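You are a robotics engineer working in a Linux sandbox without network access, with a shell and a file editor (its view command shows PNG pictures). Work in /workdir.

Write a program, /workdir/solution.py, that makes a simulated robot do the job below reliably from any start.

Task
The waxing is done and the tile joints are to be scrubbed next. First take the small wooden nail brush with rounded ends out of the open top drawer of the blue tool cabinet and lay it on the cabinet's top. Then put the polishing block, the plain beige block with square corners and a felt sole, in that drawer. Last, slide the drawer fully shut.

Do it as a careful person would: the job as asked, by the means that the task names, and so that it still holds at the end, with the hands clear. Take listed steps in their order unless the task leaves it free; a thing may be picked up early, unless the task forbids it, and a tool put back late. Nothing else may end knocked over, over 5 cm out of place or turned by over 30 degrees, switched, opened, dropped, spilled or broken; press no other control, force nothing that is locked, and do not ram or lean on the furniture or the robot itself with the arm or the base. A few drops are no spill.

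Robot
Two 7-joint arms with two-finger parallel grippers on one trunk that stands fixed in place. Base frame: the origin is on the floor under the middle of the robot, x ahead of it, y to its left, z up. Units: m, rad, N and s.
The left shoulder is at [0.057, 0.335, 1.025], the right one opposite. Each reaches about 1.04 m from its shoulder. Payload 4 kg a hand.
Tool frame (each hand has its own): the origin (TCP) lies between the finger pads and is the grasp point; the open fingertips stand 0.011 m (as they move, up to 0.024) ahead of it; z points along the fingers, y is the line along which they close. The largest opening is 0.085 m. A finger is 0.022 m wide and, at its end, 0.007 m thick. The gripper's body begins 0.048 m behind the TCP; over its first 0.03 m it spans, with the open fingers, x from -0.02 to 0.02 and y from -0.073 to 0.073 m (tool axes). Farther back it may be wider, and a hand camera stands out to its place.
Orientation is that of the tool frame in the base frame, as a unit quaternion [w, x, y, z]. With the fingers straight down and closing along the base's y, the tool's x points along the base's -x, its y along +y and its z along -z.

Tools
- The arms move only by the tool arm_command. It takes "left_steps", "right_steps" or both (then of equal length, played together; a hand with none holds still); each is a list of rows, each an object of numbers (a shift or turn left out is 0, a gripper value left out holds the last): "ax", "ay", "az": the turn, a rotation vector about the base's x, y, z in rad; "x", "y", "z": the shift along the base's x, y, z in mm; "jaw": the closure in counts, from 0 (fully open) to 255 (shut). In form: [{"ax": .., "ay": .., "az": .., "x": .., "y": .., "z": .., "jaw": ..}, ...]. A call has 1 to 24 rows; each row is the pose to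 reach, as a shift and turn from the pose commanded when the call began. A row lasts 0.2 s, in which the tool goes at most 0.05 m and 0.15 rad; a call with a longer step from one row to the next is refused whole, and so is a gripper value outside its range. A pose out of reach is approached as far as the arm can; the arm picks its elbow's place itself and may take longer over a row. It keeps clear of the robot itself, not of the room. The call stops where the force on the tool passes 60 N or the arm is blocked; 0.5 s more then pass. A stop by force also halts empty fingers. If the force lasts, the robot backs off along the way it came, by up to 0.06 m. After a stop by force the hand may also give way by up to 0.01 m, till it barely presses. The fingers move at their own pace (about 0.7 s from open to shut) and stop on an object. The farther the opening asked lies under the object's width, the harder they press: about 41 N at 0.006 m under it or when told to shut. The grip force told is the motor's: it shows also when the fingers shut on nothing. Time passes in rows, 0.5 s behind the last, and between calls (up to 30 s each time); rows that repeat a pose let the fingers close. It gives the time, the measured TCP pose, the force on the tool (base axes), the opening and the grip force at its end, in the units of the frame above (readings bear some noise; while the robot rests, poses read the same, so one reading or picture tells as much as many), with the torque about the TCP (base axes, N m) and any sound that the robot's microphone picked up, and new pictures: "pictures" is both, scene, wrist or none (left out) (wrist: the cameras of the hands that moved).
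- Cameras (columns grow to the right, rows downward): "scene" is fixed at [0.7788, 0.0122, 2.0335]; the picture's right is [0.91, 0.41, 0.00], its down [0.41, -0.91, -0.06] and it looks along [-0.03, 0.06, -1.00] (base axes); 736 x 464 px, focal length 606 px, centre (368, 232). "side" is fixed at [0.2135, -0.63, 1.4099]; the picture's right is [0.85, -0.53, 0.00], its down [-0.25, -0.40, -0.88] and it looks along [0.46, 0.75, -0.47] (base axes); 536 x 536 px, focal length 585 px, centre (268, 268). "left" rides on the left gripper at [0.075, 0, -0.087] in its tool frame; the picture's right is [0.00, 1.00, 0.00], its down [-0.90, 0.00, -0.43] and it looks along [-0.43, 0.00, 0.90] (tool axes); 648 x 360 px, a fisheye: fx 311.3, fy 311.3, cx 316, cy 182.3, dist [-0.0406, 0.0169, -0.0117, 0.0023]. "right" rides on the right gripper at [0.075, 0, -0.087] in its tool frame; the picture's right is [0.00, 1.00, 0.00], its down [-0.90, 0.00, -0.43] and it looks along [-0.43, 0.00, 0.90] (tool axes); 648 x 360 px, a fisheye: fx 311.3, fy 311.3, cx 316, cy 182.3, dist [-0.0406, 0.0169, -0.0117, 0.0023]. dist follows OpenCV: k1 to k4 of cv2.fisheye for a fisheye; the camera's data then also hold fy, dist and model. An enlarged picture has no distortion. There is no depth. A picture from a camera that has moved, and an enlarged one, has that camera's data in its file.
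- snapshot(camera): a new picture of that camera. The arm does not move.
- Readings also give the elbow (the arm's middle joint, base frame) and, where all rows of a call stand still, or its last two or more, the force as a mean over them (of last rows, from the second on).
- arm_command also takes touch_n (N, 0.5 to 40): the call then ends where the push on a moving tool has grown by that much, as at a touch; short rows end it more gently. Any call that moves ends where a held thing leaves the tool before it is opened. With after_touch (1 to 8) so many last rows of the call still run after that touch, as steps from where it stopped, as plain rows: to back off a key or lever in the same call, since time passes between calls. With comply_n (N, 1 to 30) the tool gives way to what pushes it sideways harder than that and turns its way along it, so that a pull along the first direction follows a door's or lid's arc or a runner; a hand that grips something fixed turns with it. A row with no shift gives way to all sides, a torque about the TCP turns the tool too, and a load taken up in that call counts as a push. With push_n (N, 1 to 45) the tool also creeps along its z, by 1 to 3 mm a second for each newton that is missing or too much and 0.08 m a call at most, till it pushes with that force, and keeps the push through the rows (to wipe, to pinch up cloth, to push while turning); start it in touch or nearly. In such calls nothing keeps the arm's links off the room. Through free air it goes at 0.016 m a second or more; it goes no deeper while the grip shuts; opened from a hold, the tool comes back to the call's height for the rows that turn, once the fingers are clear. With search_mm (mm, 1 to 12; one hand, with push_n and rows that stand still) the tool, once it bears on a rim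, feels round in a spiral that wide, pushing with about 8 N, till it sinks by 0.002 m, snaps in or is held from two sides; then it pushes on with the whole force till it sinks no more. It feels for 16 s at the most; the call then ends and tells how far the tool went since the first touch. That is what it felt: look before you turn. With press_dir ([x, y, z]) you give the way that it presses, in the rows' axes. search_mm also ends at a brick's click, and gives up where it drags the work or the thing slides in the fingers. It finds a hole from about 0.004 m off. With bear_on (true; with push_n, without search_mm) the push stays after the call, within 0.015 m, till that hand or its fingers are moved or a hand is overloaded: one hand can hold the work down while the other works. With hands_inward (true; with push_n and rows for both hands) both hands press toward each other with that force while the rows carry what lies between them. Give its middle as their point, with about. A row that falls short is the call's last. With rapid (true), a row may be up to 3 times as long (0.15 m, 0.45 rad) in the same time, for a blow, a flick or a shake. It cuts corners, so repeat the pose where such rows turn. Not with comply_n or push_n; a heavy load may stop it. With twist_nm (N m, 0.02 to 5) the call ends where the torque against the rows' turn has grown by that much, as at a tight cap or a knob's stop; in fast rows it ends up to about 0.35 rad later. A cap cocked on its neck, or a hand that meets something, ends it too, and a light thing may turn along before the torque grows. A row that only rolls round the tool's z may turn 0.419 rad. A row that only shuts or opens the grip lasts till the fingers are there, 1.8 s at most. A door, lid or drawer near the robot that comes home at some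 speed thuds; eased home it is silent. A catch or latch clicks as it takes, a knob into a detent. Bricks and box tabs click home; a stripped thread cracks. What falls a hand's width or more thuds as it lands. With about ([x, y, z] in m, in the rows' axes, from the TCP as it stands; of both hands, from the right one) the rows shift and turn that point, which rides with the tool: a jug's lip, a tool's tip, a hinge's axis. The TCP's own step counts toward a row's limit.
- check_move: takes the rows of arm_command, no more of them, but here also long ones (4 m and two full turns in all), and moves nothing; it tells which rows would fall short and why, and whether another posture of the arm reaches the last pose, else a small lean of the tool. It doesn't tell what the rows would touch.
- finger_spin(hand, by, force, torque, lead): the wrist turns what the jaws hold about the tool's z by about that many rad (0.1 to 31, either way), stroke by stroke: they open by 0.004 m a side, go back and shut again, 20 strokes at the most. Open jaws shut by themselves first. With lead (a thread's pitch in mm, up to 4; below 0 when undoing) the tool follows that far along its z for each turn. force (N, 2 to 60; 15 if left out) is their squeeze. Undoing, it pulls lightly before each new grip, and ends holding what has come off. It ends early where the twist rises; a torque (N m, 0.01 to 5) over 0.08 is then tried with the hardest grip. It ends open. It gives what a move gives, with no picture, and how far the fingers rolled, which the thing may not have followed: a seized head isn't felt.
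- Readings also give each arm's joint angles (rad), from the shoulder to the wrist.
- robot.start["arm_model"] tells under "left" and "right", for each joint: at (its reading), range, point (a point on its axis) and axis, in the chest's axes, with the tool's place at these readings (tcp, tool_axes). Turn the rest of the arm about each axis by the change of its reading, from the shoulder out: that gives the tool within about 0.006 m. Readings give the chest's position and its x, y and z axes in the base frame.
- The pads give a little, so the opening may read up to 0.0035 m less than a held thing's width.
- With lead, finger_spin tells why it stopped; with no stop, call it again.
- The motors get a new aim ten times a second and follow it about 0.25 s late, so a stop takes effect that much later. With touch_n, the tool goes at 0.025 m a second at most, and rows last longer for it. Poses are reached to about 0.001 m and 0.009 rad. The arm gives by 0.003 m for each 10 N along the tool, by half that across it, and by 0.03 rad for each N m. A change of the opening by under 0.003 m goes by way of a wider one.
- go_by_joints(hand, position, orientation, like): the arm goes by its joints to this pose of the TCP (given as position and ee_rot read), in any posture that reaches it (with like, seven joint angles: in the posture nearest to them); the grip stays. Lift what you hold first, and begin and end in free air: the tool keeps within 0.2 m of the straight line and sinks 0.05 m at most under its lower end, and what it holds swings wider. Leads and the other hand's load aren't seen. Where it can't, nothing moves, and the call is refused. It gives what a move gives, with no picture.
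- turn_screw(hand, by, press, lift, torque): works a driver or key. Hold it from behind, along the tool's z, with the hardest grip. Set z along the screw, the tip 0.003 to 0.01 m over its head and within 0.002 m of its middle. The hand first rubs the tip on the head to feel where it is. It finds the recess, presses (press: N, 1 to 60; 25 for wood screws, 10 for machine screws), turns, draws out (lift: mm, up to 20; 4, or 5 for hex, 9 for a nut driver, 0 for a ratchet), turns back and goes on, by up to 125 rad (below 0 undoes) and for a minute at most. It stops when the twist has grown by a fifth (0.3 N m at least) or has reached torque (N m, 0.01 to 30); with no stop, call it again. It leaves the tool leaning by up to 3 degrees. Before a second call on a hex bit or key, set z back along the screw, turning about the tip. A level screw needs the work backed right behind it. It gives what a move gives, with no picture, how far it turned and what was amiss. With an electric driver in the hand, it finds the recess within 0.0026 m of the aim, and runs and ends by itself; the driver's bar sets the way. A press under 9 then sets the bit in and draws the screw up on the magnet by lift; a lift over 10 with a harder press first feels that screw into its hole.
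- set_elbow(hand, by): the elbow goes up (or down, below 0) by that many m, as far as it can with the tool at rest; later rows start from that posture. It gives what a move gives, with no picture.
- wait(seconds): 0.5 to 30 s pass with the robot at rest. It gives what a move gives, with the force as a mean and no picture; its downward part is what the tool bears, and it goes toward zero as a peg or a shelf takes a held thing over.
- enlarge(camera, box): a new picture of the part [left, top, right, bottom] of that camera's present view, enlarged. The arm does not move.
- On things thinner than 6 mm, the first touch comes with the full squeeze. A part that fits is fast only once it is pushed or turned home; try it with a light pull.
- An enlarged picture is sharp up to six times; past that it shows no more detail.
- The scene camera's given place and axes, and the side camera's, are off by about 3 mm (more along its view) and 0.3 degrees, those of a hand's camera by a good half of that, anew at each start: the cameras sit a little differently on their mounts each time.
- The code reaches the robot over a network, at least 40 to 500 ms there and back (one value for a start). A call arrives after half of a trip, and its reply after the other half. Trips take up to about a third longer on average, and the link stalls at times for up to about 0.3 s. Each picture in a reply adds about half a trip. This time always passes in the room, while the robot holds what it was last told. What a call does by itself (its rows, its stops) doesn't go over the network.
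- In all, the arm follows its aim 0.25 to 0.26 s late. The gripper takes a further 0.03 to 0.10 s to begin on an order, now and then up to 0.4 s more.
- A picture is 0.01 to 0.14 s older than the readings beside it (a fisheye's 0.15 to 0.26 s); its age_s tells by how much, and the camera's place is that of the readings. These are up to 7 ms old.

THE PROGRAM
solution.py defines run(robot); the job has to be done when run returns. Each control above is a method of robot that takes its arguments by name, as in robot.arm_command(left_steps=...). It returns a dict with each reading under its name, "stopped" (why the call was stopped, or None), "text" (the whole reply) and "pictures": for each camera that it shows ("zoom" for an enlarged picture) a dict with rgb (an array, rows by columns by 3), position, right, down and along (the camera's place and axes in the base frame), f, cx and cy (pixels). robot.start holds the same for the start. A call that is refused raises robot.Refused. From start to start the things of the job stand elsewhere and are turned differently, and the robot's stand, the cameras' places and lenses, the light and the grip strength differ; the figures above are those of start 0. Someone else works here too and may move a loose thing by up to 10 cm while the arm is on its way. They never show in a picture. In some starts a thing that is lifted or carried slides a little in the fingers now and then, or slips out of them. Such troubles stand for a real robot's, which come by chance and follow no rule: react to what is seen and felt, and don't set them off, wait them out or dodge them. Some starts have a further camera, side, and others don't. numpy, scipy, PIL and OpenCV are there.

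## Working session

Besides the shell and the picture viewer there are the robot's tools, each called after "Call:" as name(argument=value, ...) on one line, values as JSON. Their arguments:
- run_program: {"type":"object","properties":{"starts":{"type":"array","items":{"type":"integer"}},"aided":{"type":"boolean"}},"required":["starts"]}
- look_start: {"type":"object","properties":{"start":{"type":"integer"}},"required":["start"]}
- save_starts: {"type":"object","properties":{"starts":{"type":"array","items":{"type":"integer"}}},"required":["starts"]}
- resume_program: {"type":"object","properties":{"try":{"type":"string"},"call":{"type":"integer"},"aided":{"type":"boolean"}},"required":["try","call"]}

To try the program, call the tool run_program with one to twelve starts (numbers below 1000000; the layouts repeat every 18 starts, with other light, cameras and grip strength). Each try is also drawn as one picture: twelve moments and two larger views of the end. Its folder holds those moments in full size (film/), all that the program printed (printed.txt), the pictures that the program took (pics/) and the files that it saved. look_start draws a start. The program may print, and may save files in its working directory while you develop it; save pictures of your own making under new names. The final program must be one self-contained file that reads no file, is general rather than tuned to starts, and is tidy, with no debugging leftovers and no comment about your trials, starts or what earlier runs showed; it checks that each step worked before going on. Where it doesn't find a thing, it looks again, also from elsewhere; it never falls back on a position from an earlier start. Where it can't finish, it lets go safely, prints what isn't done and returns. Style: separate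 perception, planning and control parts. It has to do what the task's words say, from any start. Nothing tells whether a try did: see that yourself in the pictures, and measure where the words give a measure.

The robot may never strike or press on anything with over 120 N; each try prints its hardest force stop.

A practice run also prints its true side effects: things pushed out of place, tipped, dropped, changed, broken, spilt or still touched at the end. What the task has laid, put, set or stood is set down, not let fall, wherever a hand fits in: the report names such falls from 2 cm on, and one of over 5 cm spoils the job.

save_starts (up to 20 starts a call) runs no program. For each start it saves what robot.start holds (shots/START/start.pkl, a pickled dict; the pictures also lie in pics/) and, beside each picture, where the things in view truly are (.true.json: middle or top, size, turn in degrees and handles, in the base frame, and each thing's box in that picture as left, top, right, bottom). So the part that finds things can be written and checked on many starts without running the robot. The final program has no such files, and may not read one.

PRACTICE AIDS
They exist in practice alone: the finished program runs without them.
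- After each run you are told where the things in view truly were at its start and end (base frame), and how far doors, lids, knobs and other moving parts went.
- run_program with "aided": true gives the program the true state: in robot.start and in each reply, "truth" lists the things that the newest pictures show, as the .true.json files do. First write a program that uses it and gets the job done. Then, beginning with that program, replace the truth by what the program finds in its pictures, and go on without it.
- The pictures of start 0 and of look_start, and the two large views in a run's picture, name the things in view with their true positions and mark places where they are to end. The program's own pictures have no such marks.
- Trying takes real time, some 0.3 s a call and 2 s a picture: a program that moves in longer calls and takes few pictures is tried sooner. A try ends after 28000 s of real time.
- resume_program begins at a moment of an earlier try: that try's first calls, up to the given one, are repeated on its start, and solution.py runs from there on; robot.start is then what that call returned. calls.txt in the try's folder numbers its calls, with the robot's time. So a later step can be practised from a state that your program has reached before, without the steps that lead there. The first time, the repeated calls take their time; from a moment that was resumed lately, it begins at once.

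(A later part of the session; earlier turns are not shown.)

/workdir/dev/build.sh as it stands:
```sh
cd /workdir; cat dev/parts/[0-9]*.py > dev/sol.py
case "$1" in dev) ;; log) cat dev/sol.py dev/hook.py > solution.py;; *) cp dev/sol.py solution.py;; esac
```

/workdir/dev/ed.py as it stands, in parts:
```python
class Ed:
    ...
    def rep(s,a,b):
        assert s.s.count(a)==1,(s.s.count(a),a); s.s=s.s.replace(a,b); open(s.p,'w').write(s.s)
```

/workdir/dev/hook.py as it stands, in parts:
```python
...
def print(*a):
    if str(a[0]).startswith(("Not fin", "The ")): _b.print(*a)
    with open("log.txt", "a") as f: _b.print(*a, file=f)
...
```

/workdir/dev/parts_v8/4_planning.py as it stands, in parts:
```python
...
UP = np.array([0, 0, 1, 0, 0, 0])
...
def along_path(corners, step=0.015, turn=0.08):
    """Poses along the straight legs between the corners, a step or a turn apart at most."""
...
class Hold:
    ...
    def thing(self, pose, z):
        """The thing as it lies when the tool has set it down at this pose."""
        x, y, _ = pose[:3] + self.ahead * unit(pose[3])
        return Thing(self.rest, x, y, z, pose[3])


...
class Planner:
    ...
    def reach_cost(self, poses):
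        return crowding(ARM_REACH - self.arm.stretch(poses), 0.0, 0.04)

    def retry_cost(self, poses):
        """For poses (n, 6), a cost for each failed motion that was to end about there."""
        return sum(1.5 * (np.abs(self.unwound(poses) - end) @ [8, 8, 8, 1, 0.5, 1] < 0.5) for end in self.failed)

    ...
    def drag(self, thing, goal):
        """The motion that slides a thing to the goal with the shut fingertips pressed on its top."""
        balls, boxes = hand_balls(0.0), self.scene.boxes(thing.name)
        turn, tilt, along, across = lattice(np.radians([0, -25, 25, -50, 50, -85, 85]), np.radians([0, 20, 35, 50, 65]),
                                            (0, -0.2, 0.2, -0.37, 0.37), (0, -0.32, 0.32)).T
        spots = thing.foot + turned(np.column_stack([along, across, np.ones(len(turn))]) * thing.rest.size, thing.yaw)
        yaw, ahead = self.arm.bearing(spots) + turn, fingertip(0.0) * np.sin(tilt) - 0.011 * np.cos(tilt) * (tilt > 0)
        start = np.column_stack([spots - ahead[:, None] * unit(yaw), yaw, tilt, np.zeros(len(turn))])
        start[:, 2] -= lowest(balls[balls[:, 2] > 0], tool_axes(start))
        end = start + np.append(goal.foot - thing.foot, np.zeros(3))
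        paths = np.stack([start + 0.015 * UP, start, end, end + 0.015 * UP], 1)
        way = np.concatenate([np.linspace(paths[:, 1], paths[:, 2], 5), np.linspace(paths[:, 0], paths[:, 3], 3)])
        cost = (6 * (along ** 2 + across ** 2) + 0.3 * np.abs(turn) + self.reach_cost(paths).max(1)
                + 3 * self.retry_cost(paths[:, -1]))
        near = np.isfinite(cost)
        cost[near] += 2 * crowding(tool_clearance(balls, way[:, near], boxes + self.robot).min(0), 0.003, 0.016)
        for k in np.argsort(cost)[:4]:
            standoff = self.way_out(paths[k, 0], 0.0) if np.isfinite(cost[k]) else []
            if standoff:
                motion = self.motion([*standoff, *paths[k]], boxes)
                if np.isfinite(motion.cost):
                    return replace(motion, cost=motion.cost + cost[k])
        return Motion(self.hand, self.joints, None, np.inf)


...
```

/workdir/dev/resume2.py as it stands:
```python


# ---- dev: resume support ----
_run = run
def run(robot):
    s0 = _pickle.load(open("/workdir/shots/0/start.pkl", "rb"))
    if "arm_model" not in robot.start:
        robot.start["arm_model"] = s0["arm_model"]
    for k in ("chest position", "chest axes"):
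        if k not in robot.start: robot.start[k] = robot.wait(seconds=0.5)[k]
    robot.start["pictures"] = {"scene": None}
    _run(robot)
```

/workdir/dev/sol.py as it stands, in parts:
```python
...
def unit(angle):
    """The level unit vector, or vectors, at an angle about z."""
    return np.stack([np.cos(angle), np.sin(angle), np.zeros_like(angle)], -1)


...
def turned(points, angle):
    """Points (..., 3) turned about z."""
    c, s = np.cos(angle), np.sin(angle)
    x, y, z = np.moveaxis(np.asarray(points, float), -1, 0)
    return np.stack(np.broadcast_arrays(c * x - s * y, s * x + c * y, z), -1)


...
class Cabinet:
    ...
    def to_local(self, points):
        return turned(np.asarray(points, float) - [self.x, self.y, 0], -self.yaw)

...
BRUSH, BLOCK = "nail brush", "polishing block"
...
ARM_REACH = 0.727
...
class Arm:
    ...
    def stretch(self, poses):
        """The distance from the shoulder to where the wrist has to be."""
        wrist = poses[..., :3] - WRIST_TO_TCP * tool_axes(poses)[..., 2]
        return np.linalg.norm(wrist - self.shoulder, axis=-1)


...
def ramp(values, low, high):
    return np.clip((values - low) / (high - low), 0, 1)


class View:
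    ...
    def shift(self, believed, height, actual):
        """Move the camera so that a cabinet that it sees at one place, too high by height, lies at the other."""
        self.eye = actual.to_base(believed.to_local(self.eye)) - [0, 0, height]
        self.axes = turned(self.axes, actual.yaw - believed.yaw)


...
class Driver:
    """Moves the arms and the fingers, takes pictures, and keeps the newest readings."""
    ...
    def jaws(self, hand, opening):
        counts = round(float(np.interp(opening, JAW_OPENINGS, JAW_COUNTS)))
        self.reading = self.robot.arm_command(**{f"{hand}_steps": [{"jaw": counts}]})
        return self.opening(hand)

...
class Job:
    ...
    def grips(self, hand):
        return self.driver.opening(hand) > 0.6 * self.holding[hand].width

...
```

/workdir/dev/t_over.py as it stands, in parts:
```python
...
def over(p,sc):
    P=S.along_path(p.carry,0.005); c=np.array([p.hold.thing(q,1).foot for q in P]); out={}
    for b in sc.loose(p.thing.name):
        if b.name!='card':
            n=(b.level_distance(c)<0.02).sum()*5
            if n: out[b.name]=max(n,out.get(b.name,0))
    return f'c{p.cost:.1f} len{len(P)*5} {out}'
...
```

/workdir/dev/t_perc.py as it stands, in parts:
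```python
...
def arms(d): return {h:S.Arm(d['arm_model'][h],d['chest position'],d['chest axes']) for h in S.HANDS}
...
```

Call:
run_program(starts=[450,451,452,453,454,455,456,457,458,459,460,461])

```text
start 450: the program ran to its end; ended at 256 s after 141 calls; force stops 0; side effects: none; picture: runs/040_start450/film.png
truly, at the start (base frame, m): nail brush middle [0.625, 0.008, 0.869], turned 163.0 degrees; cabinet top top [0.918, 0.1, 0.96], turned -90.0 degrees; felt polishing block middle [0.848, -0.031, 0.976], turned -105.0 degrees; top cabinet drawer inside top [0.659, 0.1, 0.852], turned -90.0 degrees; top cabinet drawer middle [0.569, 0.1, 0.872], slid to 0.25 (shut 0.0, open 0.375); batch card middle [0.79, 0.265, 0.96], turned -90.0 degrees
truly, at the end (base frame, m): nail brush middle [0.77, 0.369, 0.977], turned -178.0 degrees; cabinet top top [0.918, 0.1, 0.96], turned -90.0 degrees; felt polishing block middle [0.859, -0.009, 0.868], turned -149.0 degrees; top cabinet drawer middle [0.819, 0.1, 0.872], slid to -0.0 (shut 0.0, open 0.375)
truly, parts that move: top cabinet drawer slides from 0 (shut) to 375 (open) mm: 250 at the start, -0 to 250 on the way, -0 at the end; second cabinet drawer slides from 0 (shut) to 375 (open) mm: 0 at the start, 0 to 0 on the way, 0 at the end; third cabinet drawer slides from 0 (shut) to 375 (open) mm: 0 at the start, 0 to 0 on the way, 0 at the end; fourth cabinet drawer slides from 0 (shut) to 375 (open) mm: 0 at the start, 0 to 0 on the way, 0 at the end; degreaser bottle trigger turns from 0 (shut) to 20 (open) degrees: -0 at the start, -0 to -0 on the way, -0 at the end
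The nail brush has slipped out of the fingers.

start 451: the program ran to its end; ended at 198 s after 107 calls; force stops 0; side effects: none; picture: runs/040_start451/film.png
truly, at the start (base frame, m): nail brush middle [0.585, 0.279, 0.869], turned 142.0 degrees; cabinet top top [0.918, 0.15, 0.96], turned -90.0 degrees; felt polishing block middle [0.903, 0.04, 0.976], turned 64.0 degrees; top cabinet drawer inside top [0.659, 0.15, 0.852], turned -90.0 degrees; top cabinet drawer middle [0.569, 0.15, 0.872], slid to 0.25 (shut 0.0, open 0.375)
truly, at the end (base frame, m): nail brush middle [0.755, 0.004, 0.977], turned 109.0 degrees; cabinet top top [0.918, 0.15, 0.96], turned -90.0 degrees; felt polishing block middle [0.868, 0.062, 0.868], turned 65.0 degrees; top cabinet drawer middle [0.819, 0.15, 0.872], slid to -0.0 (shut 0.0, open 0.375)
truly, parts that move: top cabinet drawer slides from 0 (shut) to 375 (open) mm: 250 at the start, -0 to 250 on the way, -0 at the end; second cabinet drawer slides from 0 (shut) to 375 (open) mm: 0 at the start, 0 to 0 on the way, 0 at the end; third cabinet drawer slides from 0 (shut) to 375 (open) mm: 0 at the start, 0 to 0 on the way, 0 at the end; fourth cabinet drawer slides from 0 (shut) to 375 (open) mm: 0 at the start, 0 to 0 on the way, 0 at the end; degreaser bottle trigger turns from 0 (shut) to 20 (open) degrees: -0 at the start, -0 to -0 on the way, -0 at the end

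start 452: the program ran to its end; ended at 269 s after 128 calls; force stops 0; side effects: none; picture: runs/040_start452/film.png
truly, at the start (base frame, m): nail brush middle [0.561, -0.03, 0.869], turned -29.0 degrees; cabinet top top [0.968, 0.1, 0.96], turned -90.0 degrees; felt polishing block middle [0.894, -0.061, 0.976], turned -51.0 degrees; top cabinet drawer inside top [0.709, 0.1, 0.852], turned -90.0 degrees; top cabinet drawer middle [0.619, 0.1, 0.872], slid to 0.25 (shut 0.0, open 0.375)
truly, at the end (base frame, m): nail brush middle [0.818, 0.179, 0.977], turned -146.0 degrees; cabinet top top [0.968, 0.1, 0.96], turned -90.0 degrees; felt polishing block middle [1.019, -0.08, 0.868], turned -35.0 degrees; top cabinet drawer middle [0.869, 0.1, 0.872], slid to -0.0 (shut 0.0, open 0.375)
truly, parts that move: top cabinet drawer slides from 0 (shut) to 375 (open) mm: 250 at the start, -0 to 356 on the way, -0 at the end; second cabinet drawer slides from 0 (shut) to 375 (open) mm: 0 at the start, 0 to 0 on the way, 0 at the end; third cabinet drawer slides from 0 (shut) to 375 (open) mm: 0 at the start, 0 to 0 on the way, 0 at the end; degreaser bottle trigger turns from 0 (shut) to 20 (open) degrees: -0 at the start, -0 to -0 on the way, -0 at the end; fourth cabinet drawer slides from 0 (shut) to 375 (open) mm: 0 at the start, 0 to 0 on the way, 0 at the end

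start 453: the program ran to its end; ended at 179 s after 105 calls; force stops 0; side effects: none; picture: runs/040_start453/film.png
truly, at the start (base frame, m): nail brush middle [0.683, 0.131, 0.869], turned -98.0 degrees; cabinet top top [0.968, 0.15, 0.96], turned -90.0 degrees; felt polishing block middle [0.811, -0.02, 0.976], turned 4.0 degrees; top cabinet drawer inside top [0.709, 0.15, 0.852], turned -90.0 degrees; top cabinet drawer middle [0.619, 0.15, 0.872], slid to 0.25 (shut 0.0, open 0.375)
truly, at the end (base frame, m): nail brush middle [0.833, 0.095, 0.977], turned 144.0 degrees; cabinet top top [0.968, 0.15, 0.96], turned -90.0 degrees; felt polishing block middle [0.921, 0.0, 0.868], turned -28.0 degrees; top cabinet drawer middle [0.869, 0.15, 0.872], slid to -0.0 (shut 0.0, open 0.375)
truly, parts that move: top cabinet drawer slides from 0 (shut) to 375 (open) mm: 250 at the start, -0 to 250 on the way, -0 at the end; second cabinet drawer slides from 0 (shut) to 375 (open) mm: 0 at the start, 0 to 0 on the way, 0 at the end; third cabinet drawer slides from 0 (shut) to 375 (open) mm: 0 at the start, 0 to 0 on the way, 0 at the end; fourth cabinet drawer slides from 0 (shut) to 375 (open) mm: 0 at the start, 0 to 0 on the way, 0 at the end; degreaser bottle trigger turns from 0 (shut) to 20 (open) degrees: -0 at the start, -0 to -0 on the way, -0 at the end

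start 454: the program ran to its end; ended at 239 s after 124 calls; force stops 0; side effects: none; picture: runs/040_start454/film.png
truly, at the start (base frame, m): nail brush middle [0.548, 0.231, 0.869], turned 87.0 degrees; cabinet top top [0.918, 0.1, 0.96], turned -90.0 degrees; felt polishing block middle [0.803, 0.011, 0.976], turned 2.0 degrees; top cabinet drawer inside top [0.659, 0.1, 0.852], turned -90.0 degrees; top cabinet drawer middle [0.569, 0.1, 0.872], slid to 0.25 (shut 0.0, open 0.375)
truly, at the end (base frame, m): nail brush middle [0.917, -0.05, 0.977], turned -2.0 degrees; cabinet top top [0.918, 0.1, 0.96], turned -90.0 degrees; felt polishing block middle [0.87, 0.027, 0.868], turned -29.0 degrees; top cabinet drawer middle [0.819, 0.1, 0.872], slid to -0.0 (shut 0.0, open 0.375)
truly, parts that move: top cabinet drawer slides from 0 (shut) to 375 (open) mm: 250 at the start, -0 to 250 on the way, -0 at the end; degreaser bottle trigger turns from 0 (shut) to 20 (open) degrees: -0 at the start, -0 to -0 on the way, -0 at the end; second cabinet drawer slides from 0 (shut) to 375 (open) mm: 0 at the start, 0 to 0 on the way, 0 at the end; third cabinet drawer slides from 0 (shut) to 375 (open) mm: 0 at the start, 0 to 0 on the way, 0 at the end; fourth cabinet drawer slides from 0 (shut) to 375 (open) mm: 0 at the start, 0 to 0 on the way, 0 at the end

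start 455: the program ran to its end; ended at 515 s after 254 calls; force stops 0; side effects: none; picture: runs/040_start455/film.png
truly, at the start (base frame, m): nail brush middle [0.531, 0.226, 0.869], turned 49.0 degrees; cabinet top top [0.918, 0.1, 0.96], turned -90.0 degrees; felt polishing block middle [0.929, -0.007, 0.976], turned -128.0 degrees; top cabinet drawer inside top [0.659, 0.1, 0.852], turned -90.0 degrees; top cabinet drawer middle [0.569, 0.1, 0.872], slid to 0.25 (shut 0.0, open 0.375)
truly, at the end (base frame, m): nail brush middle [0.78, 0.37, 0.978], turned 3.0 degrees; cabinet top top [0.918, 0.1, 0.96], turned -90.0 degrees; felt polishing block middle [0.847, -0.093, 0.868], turned -156.0 degrees; top cabinet drawer middle [0.819, 0.1, 0.872], slid to -0.0 (shut 0.0, open 0.375)
truly, parts that move: top cabinet drawer slides from 0 (shut) to 375 (open) mm: 250 at the start, -0 to 250 on the way, -0 at the end; second cabinet drawer slides from 0 (shut) to 375 (open) mm: 0 at the start, 0 to 0 on the way, 0 at the end; third cabinet drawer slides from 0 (shut) to 375 (open) mm: 0 at the start, 0 to 0 on the way, 0 at the end; fourth cabinet drawer slides from 0 (shut) to 375 (open) mm: 0 at the start, 0 to 0 on the way, 0 at the end; degreaser bottle trigger turns from 0 (shut) to 20 (open) degrees: -0 at the start, -0 to -0 on the way, -0 at the end
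The nail brush has slipped out of the fingers.
The nail brush has slipped out of the fingers.
The polishing block has slipped out of the fingers.
The polishing block has slipped out of the fingers.

start 456: the program ran to its end; ended at 329 s after 173 calls; force stops 0; side effects: none; picture: runs/040_start456/film.png
truly, at the start (base frame, m): nail brush middle [0.557, 0.278, 0.869], turned 54.0 degrees; cabinet top top [0.968, 0.1, 0.96], turned -90.0 degrees; felt polishing block middle [0.867, -0.079, 0.976], turned 4.0 degrees; top cabinet drawer inside top [0.709, 0.1, 0.852], turned -90.0 degrees; top cabinet drawer middle [0.619, 0.1, 0.872], slid to 0.25 (shut 0.0, open 0.375)
truly, at the end (base frame, m): nail brush middle [0.83, 0.369, 0.977], turned 3.0 degrees; cabinet top top [0.968, 0.1, 0.96], turned -90.0 degrees; felt polishing block middle [1.017, -0.094, 0.868], turned -34.0 degrees; top cabinet drawer middle [0.869, 0.1, 0.872], slid to -0.0 (shut 0.0, open 0.375)
truly, parts that move: top cabinet drawer slides from 0 (shut) to 375 (open) mm: 250 at the start, -0 to 357 on the way, -0 at the end; second cabinet drawer slides from 0 (shut) to 375 (open) mm: 0 at the start, 0 to 0 on the way, 0 at the end; third cabinet drawer slides from 0 (shut) to 375 (open) mm: 0 at the start, 0 to 0 on the way, 0 at the end; degreaser bottle trigger turns from 0 (shut) to 20 (open) degrees: -0 at the start, -0 to -0 on the way, -0 at the end; fourth cabinet drawer slides from 0 (shut) to 375 (open) mm: 0 at the start, 0 to 0 on the way, 0 at the end
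The nail brush has slipped out of the fingers.
The nail brush has slipped out of the fingers.

start 457: the program ran to its end; ended at 224 s after 145 calls; force stops 0; side effects: none; picture: runs/040_start457/film.png
truly, at the start (base frame, m): nail brush middle [0.694, -0.081, 0.869], turned -172.0 degrees; cabinet top top [0.968, 0.1, 0.96], turned -90.0 degrees; felt polishing block middle [0.832, -0.066, 0.976], turned 51.0 degrees; top cabinet drawer inside top [0.709, 0.1, 0.852], turned -90.0 degrees; top cabinet drawer middle [0.619, 0.1, 0.872], slid to 0.25 (shut 0.0, open 0.375)
truly, at the end (base frame, m): nail brush middle [0.823, 0.205, 0.977], turned 171.0 degrees; cabinet top top [0.968, 0.1, 0.96], turned -90.0 degrees; felt polishing block middle [0.918, -0.094, 0.868], turned 54.0 degrees; top cabinet drawer middle [0.869, 0.1, 0.872], slid to -0.0 (shut 0.0, open 0.375)
truly, parts that move: top cabinet drawer slides from 0 (shut) to 375 (open) mm: 250 at the start, -0 to 250 on the way, -0 at the end; second cabinet drawer slides from 0 (shut) to 375 (open) mm: 0 at the start, 0 to 0 on the way, 0 at the end; third cabinet drawer slides from 0 (shut) to 375 (open) mm: 0 at the start, 0 to 0 on the way, 0 at the end; fourth cabinet drawer slides from 0 (shut) to 375 (open) mm: 0 at the start, 0 to 0 on the way, 0 at the end; degreaser bottle trigger turns from 0 (shut) to 20 (open) degrees: -0 at the start, -0 to -0 on the way, -0 at the end
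The nail brush has slipped out of the fingers.
The polishing block has slipped out of the fingers.

start 458: the program ran to its end; ended at 336 s after 145 calls; force stops 0; side effects: none; picture: runs/040_start458/film.png
truly, at the start (base frame, m): nail brush middle [0.58, -0.072, 0.869], turned 168.0 degrees; cabinet top top [0.918, 0.1, 0.96], turned -90.0 degrees; felt polishing block middle [0.808, -0.042, 0.976], turned -113.0 degrees; top cabinet drawer inside top [0.659, 0.1, 0.852], turned -90.0 degrees; top cabinet drawer middle [0.569, 0.1, 0.872], slid to 0.25 (shut 0.0, open 0.375)
truly, at the end (base frame, m): nail brush middle [0.76, 0.202, 0.978], turned 125.0 degrees; cabinet top top [0.918, 0.1, 0.96], turned -90.0 degrees; felt polishing block middle [0.863, -0.02, 0.868], turned -150.0 degrees; top cabinet drawer middle [0.819, 0.1, 0.872], slid to -0.0 (shut 0.0, open 0.375)
truly, parts that move: top cabinet drawer slides from 0 (shut) to 375 (open) mm: 250 at the start, -0 to 250 on the way, -0 at the end; second cabinet drawer slides from 0 (shut) to 375 (open) mm: 0 at the start, 0 to 0 on the way, 0 at the end; third cabinet drawer slides from 0 (shut) to 375 (open) mm: 0 at the start, 0 to 0 on the way, 0 at the end; fourth cabinet drawer slides from 0 (shut) to 375 (open) mm: 0 at the start, 0 to 0 on the way, 0 at the end; degreaser bottle trigger turns from 0 (shut) to 20 (open) degrees: -0 at the start, -0 to -0 on the way, -0 at the end

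start 459: the program ran to its end; ended at 348 s after 178 calls; force stops 0; side effects: none; picture: runs/040_start459/film.png
truly, at the start (base frame, m): nail brush middle [0.517, -0.057, 0.869], turned 5.0 degrees; cabinet top top [0.918, 0.1, 0.96], turned -90.0 degrees; felt polishing block middle [0.732, 0.112, 0.976], turned 98.0 degrees; top cabinet drawer inside top [0.659, 0.1, 0.852], turned -90.0 degrees; top cabinet drawer middle [0.569, 0.1, 0.872], slid to 0.25 (shut 0.0, open 0.375)
truly, at the end (base frame, m): nail brush middle [0.778, -0.018, 0.977], turned -156.0 degrees; cabinet top top [0.918, 0.1, 0.96], turned -90.0 degrees; felt polishing block middle [0.856, 0.134, 0.868], turned 70.0 degrees; top cabinet drawer middle [0.819, 0.1, 0.872], slid to -0.0 (shut 0.0, open 0.375)
truly, parts that move: top cabinet drawer slides from 0 (shut) to 375 (open) mm: 250 at the start, -0 to 250 on the way, -0 at the end; second cabinet drawer slides from 0 (shut) to 375 (open) mm: 0 at the start, 0 to 0 on the way, 0 at the end; third cabinet drawer slides from 0 (shut) to 375 (open) mm: 0 at the start, 0 to 0 on the way, 0 at the end; fourth cabinet drawer slides from 0 (shut) to 375 (open) mm: 0 at the start, 0 to 0 on the way, 0 at the end; degreaser bottle trigger turns from 0 (shut) to 20 (open) degrees: -0 at the start, -0 to -0 on the way, -0 at the end
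The nail brush has slipped out of the fingers.
The nail brush has slipped out of the fingers.

start 460: the program ran to its end; ended at 320 s after 159 calls; force stops 0; side effects: none; picture: runs/040_start460/film.png
truly, at the start (base frame, m): nail brush middle [0.462, -0.003, 0.869], turned -122.0 degrees; cabinet top top [0.861, -0.154, 0.96], turned -135.0 degrees; felt polishing block middle [0.618, -0.141, 0.976], turned -161.0 degrees; top cabinet drawer inside top [0.678, 0.029, 0.852], turned -135.0 degrees; top cabinet drawer middle [0.615, 0.092, 0.872], slid to 0.25 (shut 0.0, open 0.375); hand brush middle [0.679, -0.326, 0.999], turned -45.0 degrees; paste wax tin middle [0.751, -0.112, 0.974], turned -45.0 degrees
truly, at the end (base frame, m): nail brush middle [0.73, -0.228, 0.977], turned -172.0 degrees; cabinet top top [0.861, -0.154, 0.96], turned -135.0 degrees; felt polishing block middle [0.683, -0.228, 0.868], turned -148.0 degrees; top cabinet drawer middle [0.791, -0.084, 0.872], slid to -0.0 (shut 0.0, open 0.375)
truly, parts that move: top cabinet drawer slides from 0 (shut) to 375 (open) mm: 250 at the start, -0 to 250 on the way, -0 at the end; second cabinet drawer slides from 0 (shut) to 375 (open) mm: 0 at the start, 0 to 0 on the way, 0 at the end; third cabinet drawer slides from 0 (shut) to 375 (open) mm: 0 at the start, 0 to 0 on the way, 0 at the end; fourth cabinet drawer slides from 0 (shut) to 375 (open) mm: 0 at the start, 0 to 0 on the way, 0 at the end; degreaser bottle trigger turns from 0 (shut) to 20 (open) degrees: -0 at the start, -0 to -0 on the way, -0 at the end
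The nail brush has slipped out of the fingers.
The nail brush has slipped out of the fingers.

start 461: the program ran to its end; ended at 205 s after 123 calls; force stops 0; side effects: none; picture: runs/040_start461/film.png
truly, at the start (base frame, m): nail brush middle [0.576, 0.027, 0.869], turned -122.0 degrees; cabinet top top [0.918, 0.15, 0.96], turned -90.0 degrees; felt polishing block middle [0.87, -0.012, 0.976], turned 3.0 degrees; top cabinet drawer inside top [0.659, 0.15, 0.852], turned -90.0 degrees; top cabinet drawer middle [0.569, 0.15, 0.872], slid to 0.25 (shut 0.0, open 0.375)
truly, at the end (base frame, m): nail brush middle [0.78, 0.405, 0.977], turned -174.0 degrees; cabinet top top [0.918, 0.15, 0.96], turned -90.0 degrees; felt polishing block middle [0.879, 0.011, 0.868], turned -29.0 degrees; top cabinet drawer middle [0.819, 0.15, 0.872], slid to -0.0 (shut 0.0, open 0.375)
truly, parts that move: top cabinet drawer slides from 0 (shut) to 375 (open) mm: 250 at the start, -0 to 250 on the way, -0 at the end; second cabinet drawer slides from 0 (shut) to 375 (open) mm: 0 at the start, 0 to 0 on the way, 0 at the end; third cabinet drawer slides from 0 (shut) to 375 (open) mm: 0 at the start, 0 to 0 on the way, 0 at the end; fourth cabinet drawer slides from 0 (shut) to 375 (open) mm: 0 at the start, 0 to 0 on the way, 0 at the end; degreaser bottle trigger turns from 0 (shut) to 20 (open) degrees: -0 at the start, -0 to -0 on the way, -0 at the end
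```

```bash
cd /workdir; cat > dev/ends.py <<'EOF'
import sys,glob
from PIL import Image, ImageDraw
runs=sorted(glob.glob(f'/workdir/runs/{sys.argv[1]}_start*'))
W,H=424,268
M=Image.new('RGB',(W*3,H*((len(runs)+2)//3)))
for k,r in enumerate(runs):
    im=Image.open(r+'/film.png').convert('RGB'); w,h=im.size
    im=im.crop((0,600,640,h)).resize((W,H),Image.LANCZOS); ImageDraw.Draw(im).text((4,4),r[-3:],fill=(255,255,255))
    M.paste(im,(W*(k%3),H*(k//3)))
M.save(f'/workdir/dev/ends{sys.argv[1]}.png')
EOF
python dev/ends.py 040
```

```text
(no output)
```

View /workdir/dev/ends040.png

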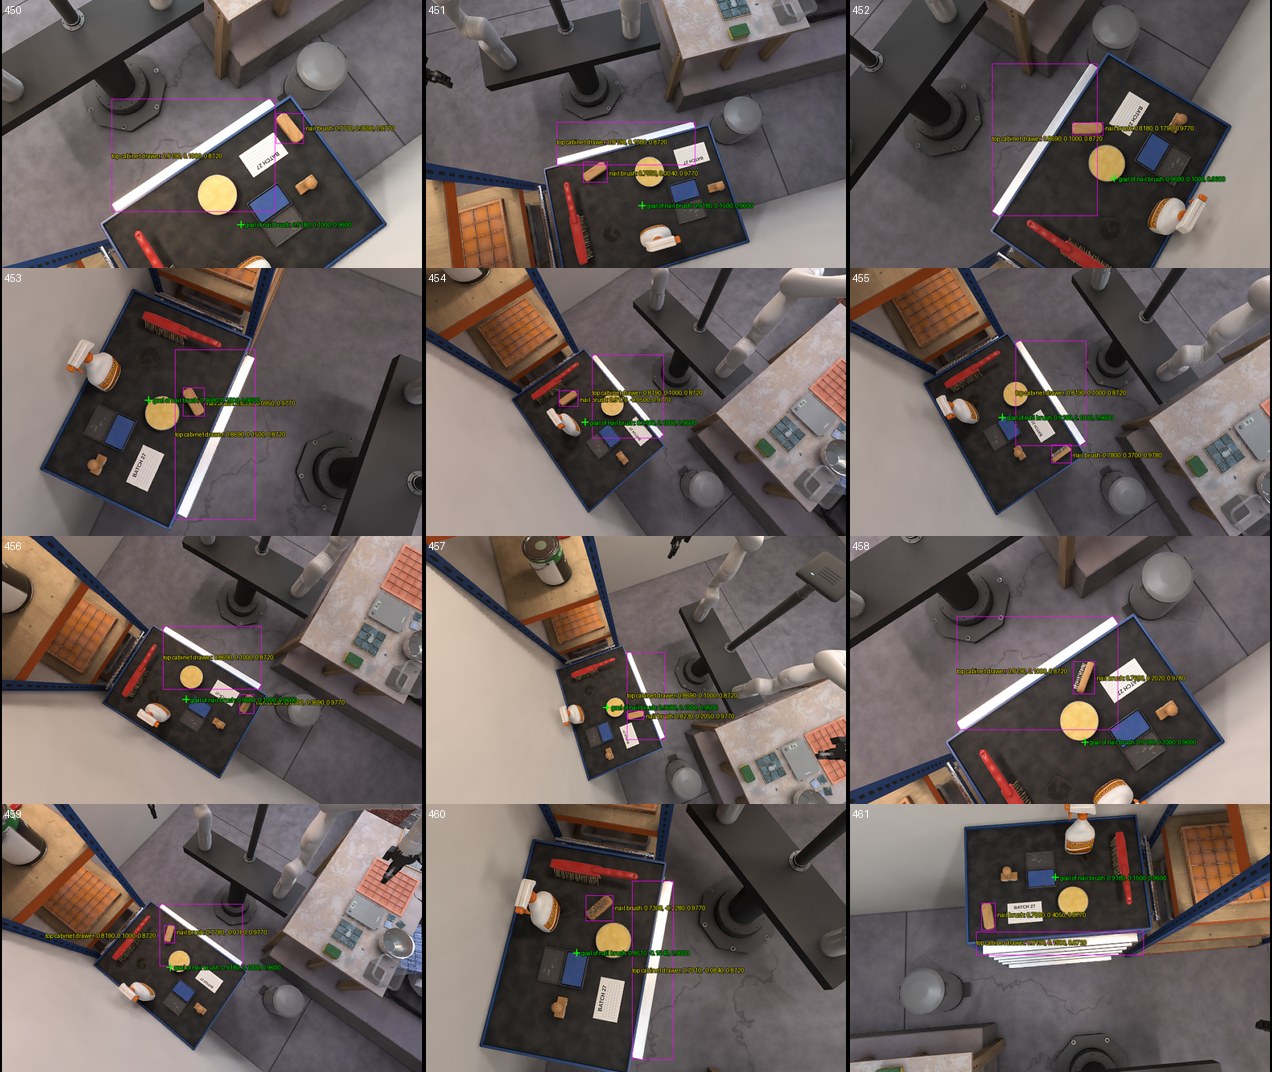

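View /workdir/runs/040_start458/film.png

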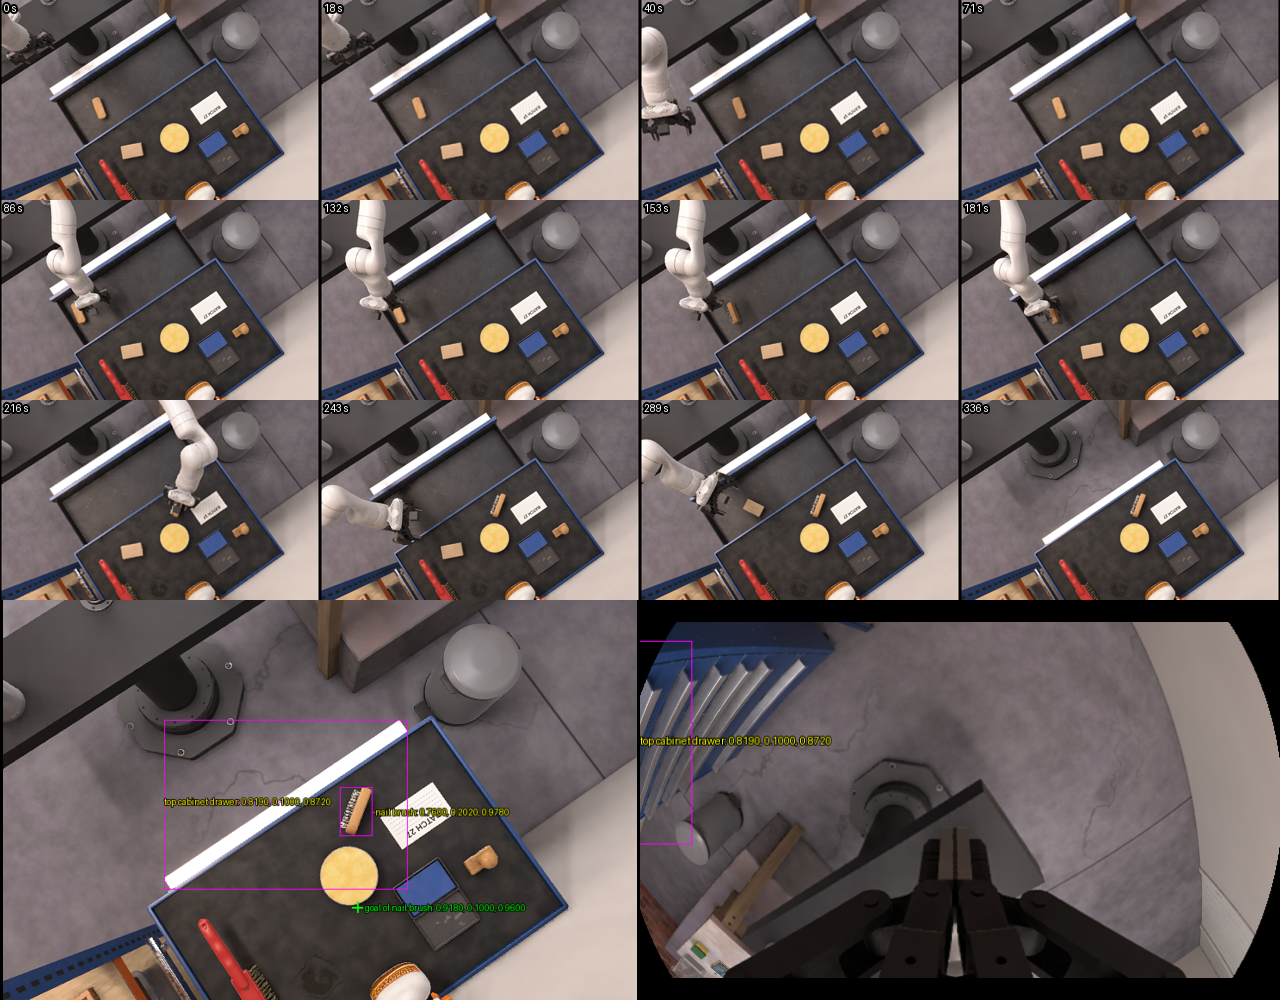

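```bash
cd /workdir && ls runs/040_start458 runs/040_start458/film; ls runs/040_start458/pics | tr '\n' ' '; awk '{printf "%s:%s:%s ", $1,$2,substr($4,1,4)}' runs/040_start458/calls.txt
```

```text
runs/040_start458:
calls.txt
film
film.png
pics
printed.txt
solution.py

runs/040_start458/film:
00_0s.png
01_18s.png
02_40s.png
03_71s.png
04_86s.png
05_132s.png
06_153s.png
07_181s.png
08_216s.png
09_243s.png
10_289s.png
11_336s.png
000_left.json 000_left.png 000_right.json 000_right.png 000_scene.json 000_scene.png 000_side.json 000_side.png 001_scene.json 001_scene.png 002_side.json 002_side.png 004_left.json 004_left.png 006_right.json 006_right.png 019_scene.json 019_scene.png 020_side.json 020_side.png 026_right.json 026_right.png 027_scene.json 027_scene.png 029_right.json 029_right.png 042_scene.json 042_scene.png 044_left.json 044_left.png 048_scene.json 048_scene.png 050_left.json 050_left.png 054_scene.json 054_scene.png 056_left.json 056_left.png 060_scene.json 060_scene.png 062_left.json 062_left.png 071_scene.json 071_scene.png 073_left.json 073_left.png 075_scene.json 075_scene.png 077_left.json 077_left.png 081_scene.json 081_scene.png 083_left.json 083_left.png 086_scene.json 086_scene.png 088_left.json 088_left.png 095_scene.json 095_scene.png 097_left.json 097_left.png 112_scene.json 112_scene.png 114_left.json 114_left.png 115_scene.json 115_scene.png 117_left.json 117_left.png 123_scene.json 123_scene.png 125_right.json 125_right.png 128_scene.json 128_scene.png 130_right.json 130_right.png 135_scene.json 135_scene.png 137_right.json 137_right.png 150_scene.json 150_scene.png 152_right.json 152_right.png 163_scene.json 163_scene.png 165_right.json 165_right.png 1:0.3:snap 2:1.1:snap 3:2.9:wait 4:3.4:snap 5:5.1:wait 6:5.6:snap 7:11.7:go_b 8:14.9:go_b 9:17.7:go_b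 10:20.7:go_b 11:23.6:go_b 12:28.4:go_b 13:33.1:go_b 14:33.7:snap 15:34.5:snap 16:37.6:go_b 17:40.3:go_b 18:43.1:go_b 19:44.6:wait 20:45.1:snap 21:48.6:snap 22:50.4:wait 23:50.9:snap 24:60.2:go_b 25:62.9:go_b 26:65.5:go_b 27:68.1:go_b 28:70.8:go_b 29:73.5:go_b 30:76.2:go_b 31:77.6:arm_ 32:78.2:snap 33:79.9:wait 34:80.4:snap 35:82.9:arm_ 36:85.1:arm_ 37:85.7:snap 38:87.5:wait 39:88.0:snap 40:91.4:arm_ 41:93.0:arm_ 42:93.5:snap 43:95.2:wait 44:95.7:snap 45:128.8:go_b 46:131.0:arm_ 47:131.5:snap 48:133.5:wait 49:134.0:snap 50:138.7:arm_ 51:141.8:arm_ 52:147.5:arm_ 53:148.7:arm_ 54:150.9:arm_ 55:152.7:arm_ 56:153.2:snap 57:155.0:wait 58:155.4:snap 59:160.6:arm_ 60:161.1:snap 61:162.9:wait 62:163.4:snap 63:171.8:go_b 64:173.2:arm_ 65:173.7:snap 66:175.4:wait 67:176.0:snap 68:178.4:arm_ 69:180.5:arm_ 70:181.0:snap 71:182.8:wait 72:183.3:snap 73:185.2:arm_ 74:186.5:arm_ 75:189.6:arm_ 76:191.2:arm_ 77:193.0:arm_ 78:193.5:snap 79:195.3:wait 80:195.8:snap 81:197.8:arm_ 82:200.2:arm_ 83:201.4:arm_ 84:204.4:arm_ 85:207.4:arm_ 86:209.3:arm_ 87:211.8:arm_ 88:214.4:arm_ 89:216.0:arm_ 90:217.7:arm_ 91:219.1:arm_ 92:220.6:arm_ 93:221.1:snap 94:222.9:wait 95:223.3:snap 96:224.6:snap 97:226.4:wait 98:226.9:snap 99:233.2:go_b 100:236.7:go_b 101:239.4:go_b 102:242.6:go_b 103:243.1:snap 104:244.9:wait 105:245.4:snap 106:247.9:arm_ 107:250.7:arm_ 108:251.2:snap 109:253.0:wait 110:253.5:snap 111:255.6:arm_ 112:259.2:arm_ 113:261.3:arm_ 114:263.1:arm_ 115:263.6:snap 116:265.4:wait 117:265.9:snap 118:268.0:arm_ 119:271.0:arm_ 120:272.3:arm_ 121:274.2:arm_ 122:276.1:arm_ 123:278.5:arm_ 124:281.7:arm_ 125:283.3:arm_ 126:284.9:arm_ 127:287.0:arm_ 128:288.7:arm_ 129:289.1:snap 130:290.9:wait 131:291.4:snap 132:297.9:go_b 133:299.9:arm_ 134:305.1:arm_ 135:310.9:arm_ 136:316.9:arm_ 137:322.2:arm_ 138:323.6:arm_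 139:325.5:arm_ 140:325.9:snap 141:327.7:wait 142:328.2:snap 143:330.8:go_b 144:333.0:go_b 145:335.5:go_b 
```

```bash
cd /workdir && python - <<'EOF'
from PIL import Image, ImageDraw
fs=['048_scene','050_left','062_left','071_scene','073_left','077_left']
M=Image.new('RGB',(1296,360*3))
for k,f in enumerate(fs):
    im=Image.open(f'runs/040_start458/pics/{f}.png').convert('RGB')
    if 'scene' in f: im=im.crop((40,170,364,350))
    im=im.resize((648,360)); ImageDraw.Draw(im).text((4,4),f,fill=(255,255,0)); M.paste(im,(648*(k%2),360*(k//2)))
M.save('dev/m458.png')
EOF
```

```text
(no output)
```

View /workdir/dev/m458.png

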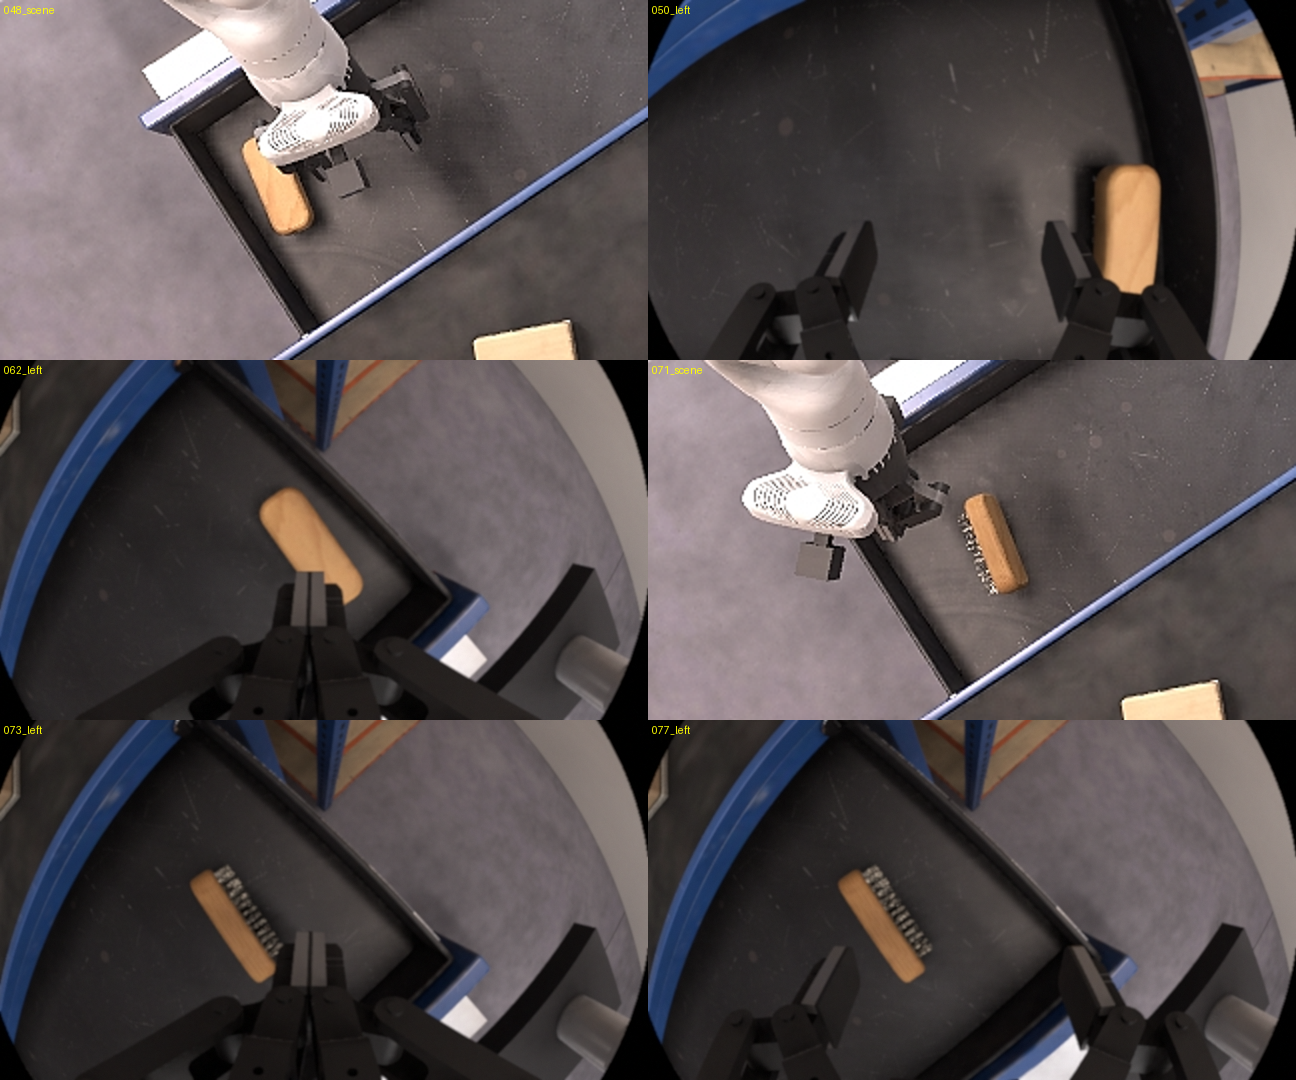

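```bash
cd /workdir/dev && export OMP_NUM_THREADS=1 && python - <<'EOF'
from ed import Ed
e=Ed('4_planning.py')
e.rep('''        """The motion that slides a thing to the goal with the shut fingertips pressed on its top."""
''','''        """The motion that slides a thing to the goal with the shut fingertips pressed on its top.

        They press far enough behind its leading edge that it doesn't roll over.
        """
''')
e.rep('''        cost = (6 * (along ** 2 + across ** 2) + 0.3 * np.abs(turn) + self.reach_cost(paths).max(1)
                + 3 * self.retry_cost(paths[:, -1]))
''','''        shift, (_, width, height) = turned(goal.foot - thing.foot, -thing.yaw), thing.rest.size
        lever = (0.5 - np.sign(shift[1]) * across) * width - thing.rest.build.sole_inset
        cost = (6 * (along ** 2 + across ** 2) + 0.3 * np.abs(turn) + self.reach_cost(paths).max(1)
                + 1.5 * ramp(height * abs(shift[1]) / np.linalg.norm(shift) / lever, 1.4, 2.2)
                + 3 * self.retry_cost(paths[:, -1]))
''')
EOF
cat > probe_rim.py <<'EOF'


# ---- dev probe: let go over the cabinet's front rim a few times, then go on as usual ----
_drops = {BRUSH: 2, BLOCK: 3}
_jobs = []
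_ji = Job.__init__
def _jinit(self, robot):
    _ji(self, robot); _jobs.append(self); self.rng = np.random.default_rng(int(1e6 * abs(robot.start["left_force"][0] + robot.start["left_position"][0])))
Job.__init__ = _jinit
_mv2 = Driver.move
def _move2(self, hand, corners, step=0.025, **options):
    job = _jobs[-1]; hold = job.holding.get(hand)
    if step == 0.02 and hold and len(corners) > 2 and _drops[hold.name] > 0:
        poses = along_path(corners, 0.002)
        u = job.scene.cabinet.to_local(poses[:, :3] + hold.ahead * unit(poses[:, 3]))[:, 0] - (-0.225 + job.rng.uniform(0.002, 0.03))
        cross = np.flatnonzero(u[1:] * u[:-1] < 0)
        if len(cross):
            _drops[hold.name] -= 1
            k = cross[0]
            passed = [c for c in corners if np.abs(poses[:k] - c).sum(1).min(initial=1) < 1e-6]
            _mv2(self, hand, [*passed, poses[k]], step)
            if job.grips(hand):
                print("FORCED DROP", hold.name, job.scene.cabinet.to_local(poses[k, :3]))
                self.jaws(hand, hold.opening); _mv2(self, hand, [poses[k] + 0.03 * UP]) if self.arms[hand].stretch(poses[k] + 0.03 * UP) < ARM_REACH else None
                self.jaws(hand, 0.0)
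            return False
    return _mv2(self, hand, corners, step, **options)
Driver.move = _move2
EOF
sed -n 1,60p t_drag.py; grep -n "def drag" -A32 parts/4_planning.py
```

```text
from t_mc import *
def one(k):
    s,sc,t=case(k); A,J=parked(s,sc,False); t0=time.time(); z=S.FLOOR_Z if t.name==S.BLOCK else S.MAT_Z
    PL=[S.Planner(h,A,J,sc) for h in S.HANDS]
    p=S.plan_pick(PL,t,z); c=p.cost if p else np.inf; t1=time.time(); d=''; c2=c
    if c>3.5 and t.name==S.BLOCK or c>6:
        m=S.plan_drag(PL,t,z,c-1.2); t2=time.time()
        if m:
            dd=m.path[-1,:3]-m.path[1,:3]; p2=S.plan_pick(PL,replace(t,x=t.x+dd[0],y=t.y+dd[1]),z); c2=p2.cost
        d='NODRAG' if m is None else f'{m.hand} mc{m.cost:.1f} yaw{np.degrees(m.path[-1,3]):.0f} t{np.degrees(m.path[-1,4]):.0f} by{S.turned(dd,-sc.cabinet.yaw)[:2]*1000} -> c{c2:.1f}'
        d=f'{k} {s} {t.name[:4]} uv{sc.cabinet.to_local(t.foot)[:2]} {np.degrees(S.wrap(t.yaw-sc.cabinet.yaw,np.pi)):.0f} c{c:.1f} {d} {t1-t0:.0f}s {t2-t1:.0f}s'
    return t.name,c,c2,d,bool(p and p.hold.width>.07)
if __name__=='__main__':
    ks=[k for k in range(int(sys.argv[2])) if (k//18)%2==int(sys.argv[1])]
    R=[]
    for r in mp.Pool(2).imap(one,ks):
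        R.append(r)
        if r[3]: print(r[3],flush=True)
    c=np.array([r[1:3] for r in R]); print(len(c),'none',np.isinf(c).sum(0),'>5',(c>5).sum(0),'>3.5',(c>3.5).sum(0),'lengthwise',sum(r[4] for r in R))
593:    def drag(self, thing, goal):
594-        """The motion that slides a thing to the goal with the shut fingertips pressed on its top.
595-
596-        They press far enough behind its leading edge that it doesn't roll over.
597-        """
598-        balls, boxes = hand_balls(0.0), self.scene.boxes(thing.name)
599-        turn, tilt, along, across = lattice(np.radians([0, -25, 25, -50, 50, -85, 85]), np.radians([0, 20, 35, 50, 65]),
600-                                            (0, -0.2, 0.2, -0.37, 0.37), (0, -0.32, 0.32)).T
601-        spots = thing.foot + turned(np.column_stack([along, across, np.ones(len(turn))]) * thing.rest.size, thing.yaw)
602-        yaw, ahead = self.arm.bearing(spots) + turn, fingertip(0.0) * np.sin(tilt) - 0.011 * np.cos(tilt) * (tilt > 0)
603-        start = np.column_stack([spots - ahead[:, None] * unit(yaw), yaw, tilt, np.zeros(len(turn))])
604-        start[:, 2] -= lowest(balls[balls[:, 2] > 0], tool_axes(start))
605-        end = start + np.append(goal.foot - thing.foot, np.zeros(3))
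606-        paths = np.stack([start + 0.015 * UP, start, end, end + 0.015 * UP], 1)
607-        way = np.concatenate([np.linspace(paths[:, 1], paths[:, 2], 5), np.linspace(paths[:, 0], paths[:, 3], 3)])
608-        shift, (_, width, height) = turned(goal.foot - thing.foot, -thing.yaw), thing.rest.size
609-        lever = (0.5 - np.sign(shift[1]) * across) * width - thing.rest.build.sole_inset
610-        cost = (6 * (along ** 2 + across ** 2) + 0.3 * np.abs(turn) + self.reach_cost(paths).max(1)
611-                + 1.5 * ramp(height * abs(shift[1]) / np.linalg.norm(shift) / lever, 1.4, 2.2)
612-                + 3 * self.retry_cost(paths[:, -1]))
613-        near = np.isfinite(cost)
614-        cost[near] += 2 * crowding(tool_clearance(balls, way[:, near], boxes + self.robot).min(0), 0.003, 0.016)
615-        for k in np.argsort(cost)[:4]:
616-            standoff = self.way_out(paths[k, 0], 0.0) if np.isfinite(cost[k]) else []
617-            if standoff:
618-                motion = self.motion([*standoff, *paths[k]], boxes)
619-                if np.isfinite(motion.cost):
620-                    return replace(motion, cost=motion.cost + cost[k])
621-        return Motion(self.hand, self.joints, None, np.inf)
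622-
623-
624-def plan_pick(planners, thing, z, righting=False, keep_free=()):
625-    """The best way for either hand to take a thing and set it down at the height z, or None."""
```

```bash
cd /workdir/dev && sh build.sh log && cat resume2.py >> ../solution.py
```

```text
(no output)
```

Call:
resume_program(try="040_start458", call=44)

```text
start 458: the program ran to its end; ended at 375 s after 121 calls; force stops 0; side effects: none; picture: runs/041_start458/film.png
truly, at the start (base frame, m): nail brush middle [0.58, -0.072, 0.869], turned 168.0 degrees; cabinet top top [0.918, 0.1, 0.96], turned -90.0 degrees; felt polishing block middle [0.808, -0.042, 0.976], turned -113.0 degrees; top cabinet drawer inside top [0.659, 0.1, 0.852], turned -90.0 degrees; top cabinet drawer middle [0.569, 0.1, 0.872], slid to 0.25 (shut 0.0, open 0.375)
truly, at the end (base frame, m): nail brush middle [0.763, 0.199, 0.977], turned 124.0 degrees; cabinet top top [0.918, 0.1, 0.96], turned -90.0 degrees; felt polishing block middle [0.862, -0.022, 0.868], turned -150.0 degrees; top cabinet drawer middle [0.819, 0.1, 0.872], slid to -0.0 (shut 0.0, open 0.375)
truly, parts that move: top cabinet drawer slides from 0 (shut) to 375 (open) mm: 250 at the start, -0 to 250 on the way, -0 at the end; second cabinet drawer slides from 0 (shut) to 375 (open) mm: 0 at the start, 0 to 0 on the way, 0 at the end; third cabinet drawer slides from 0 (shut) to 375 (open) mm: 0 at the start, 0 to 0 on the way, 0 at the end; fourth cabinet drawer slides from 0 (shut) to 375 (open) mm: 0 at the start, 0 to 0 on the way, 0 at the end; degreaser bottle trigger turns from 0 (shut) to 20 (open) degrees: -0 at the start, -0 to -0 on the way, -0 at the end
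```

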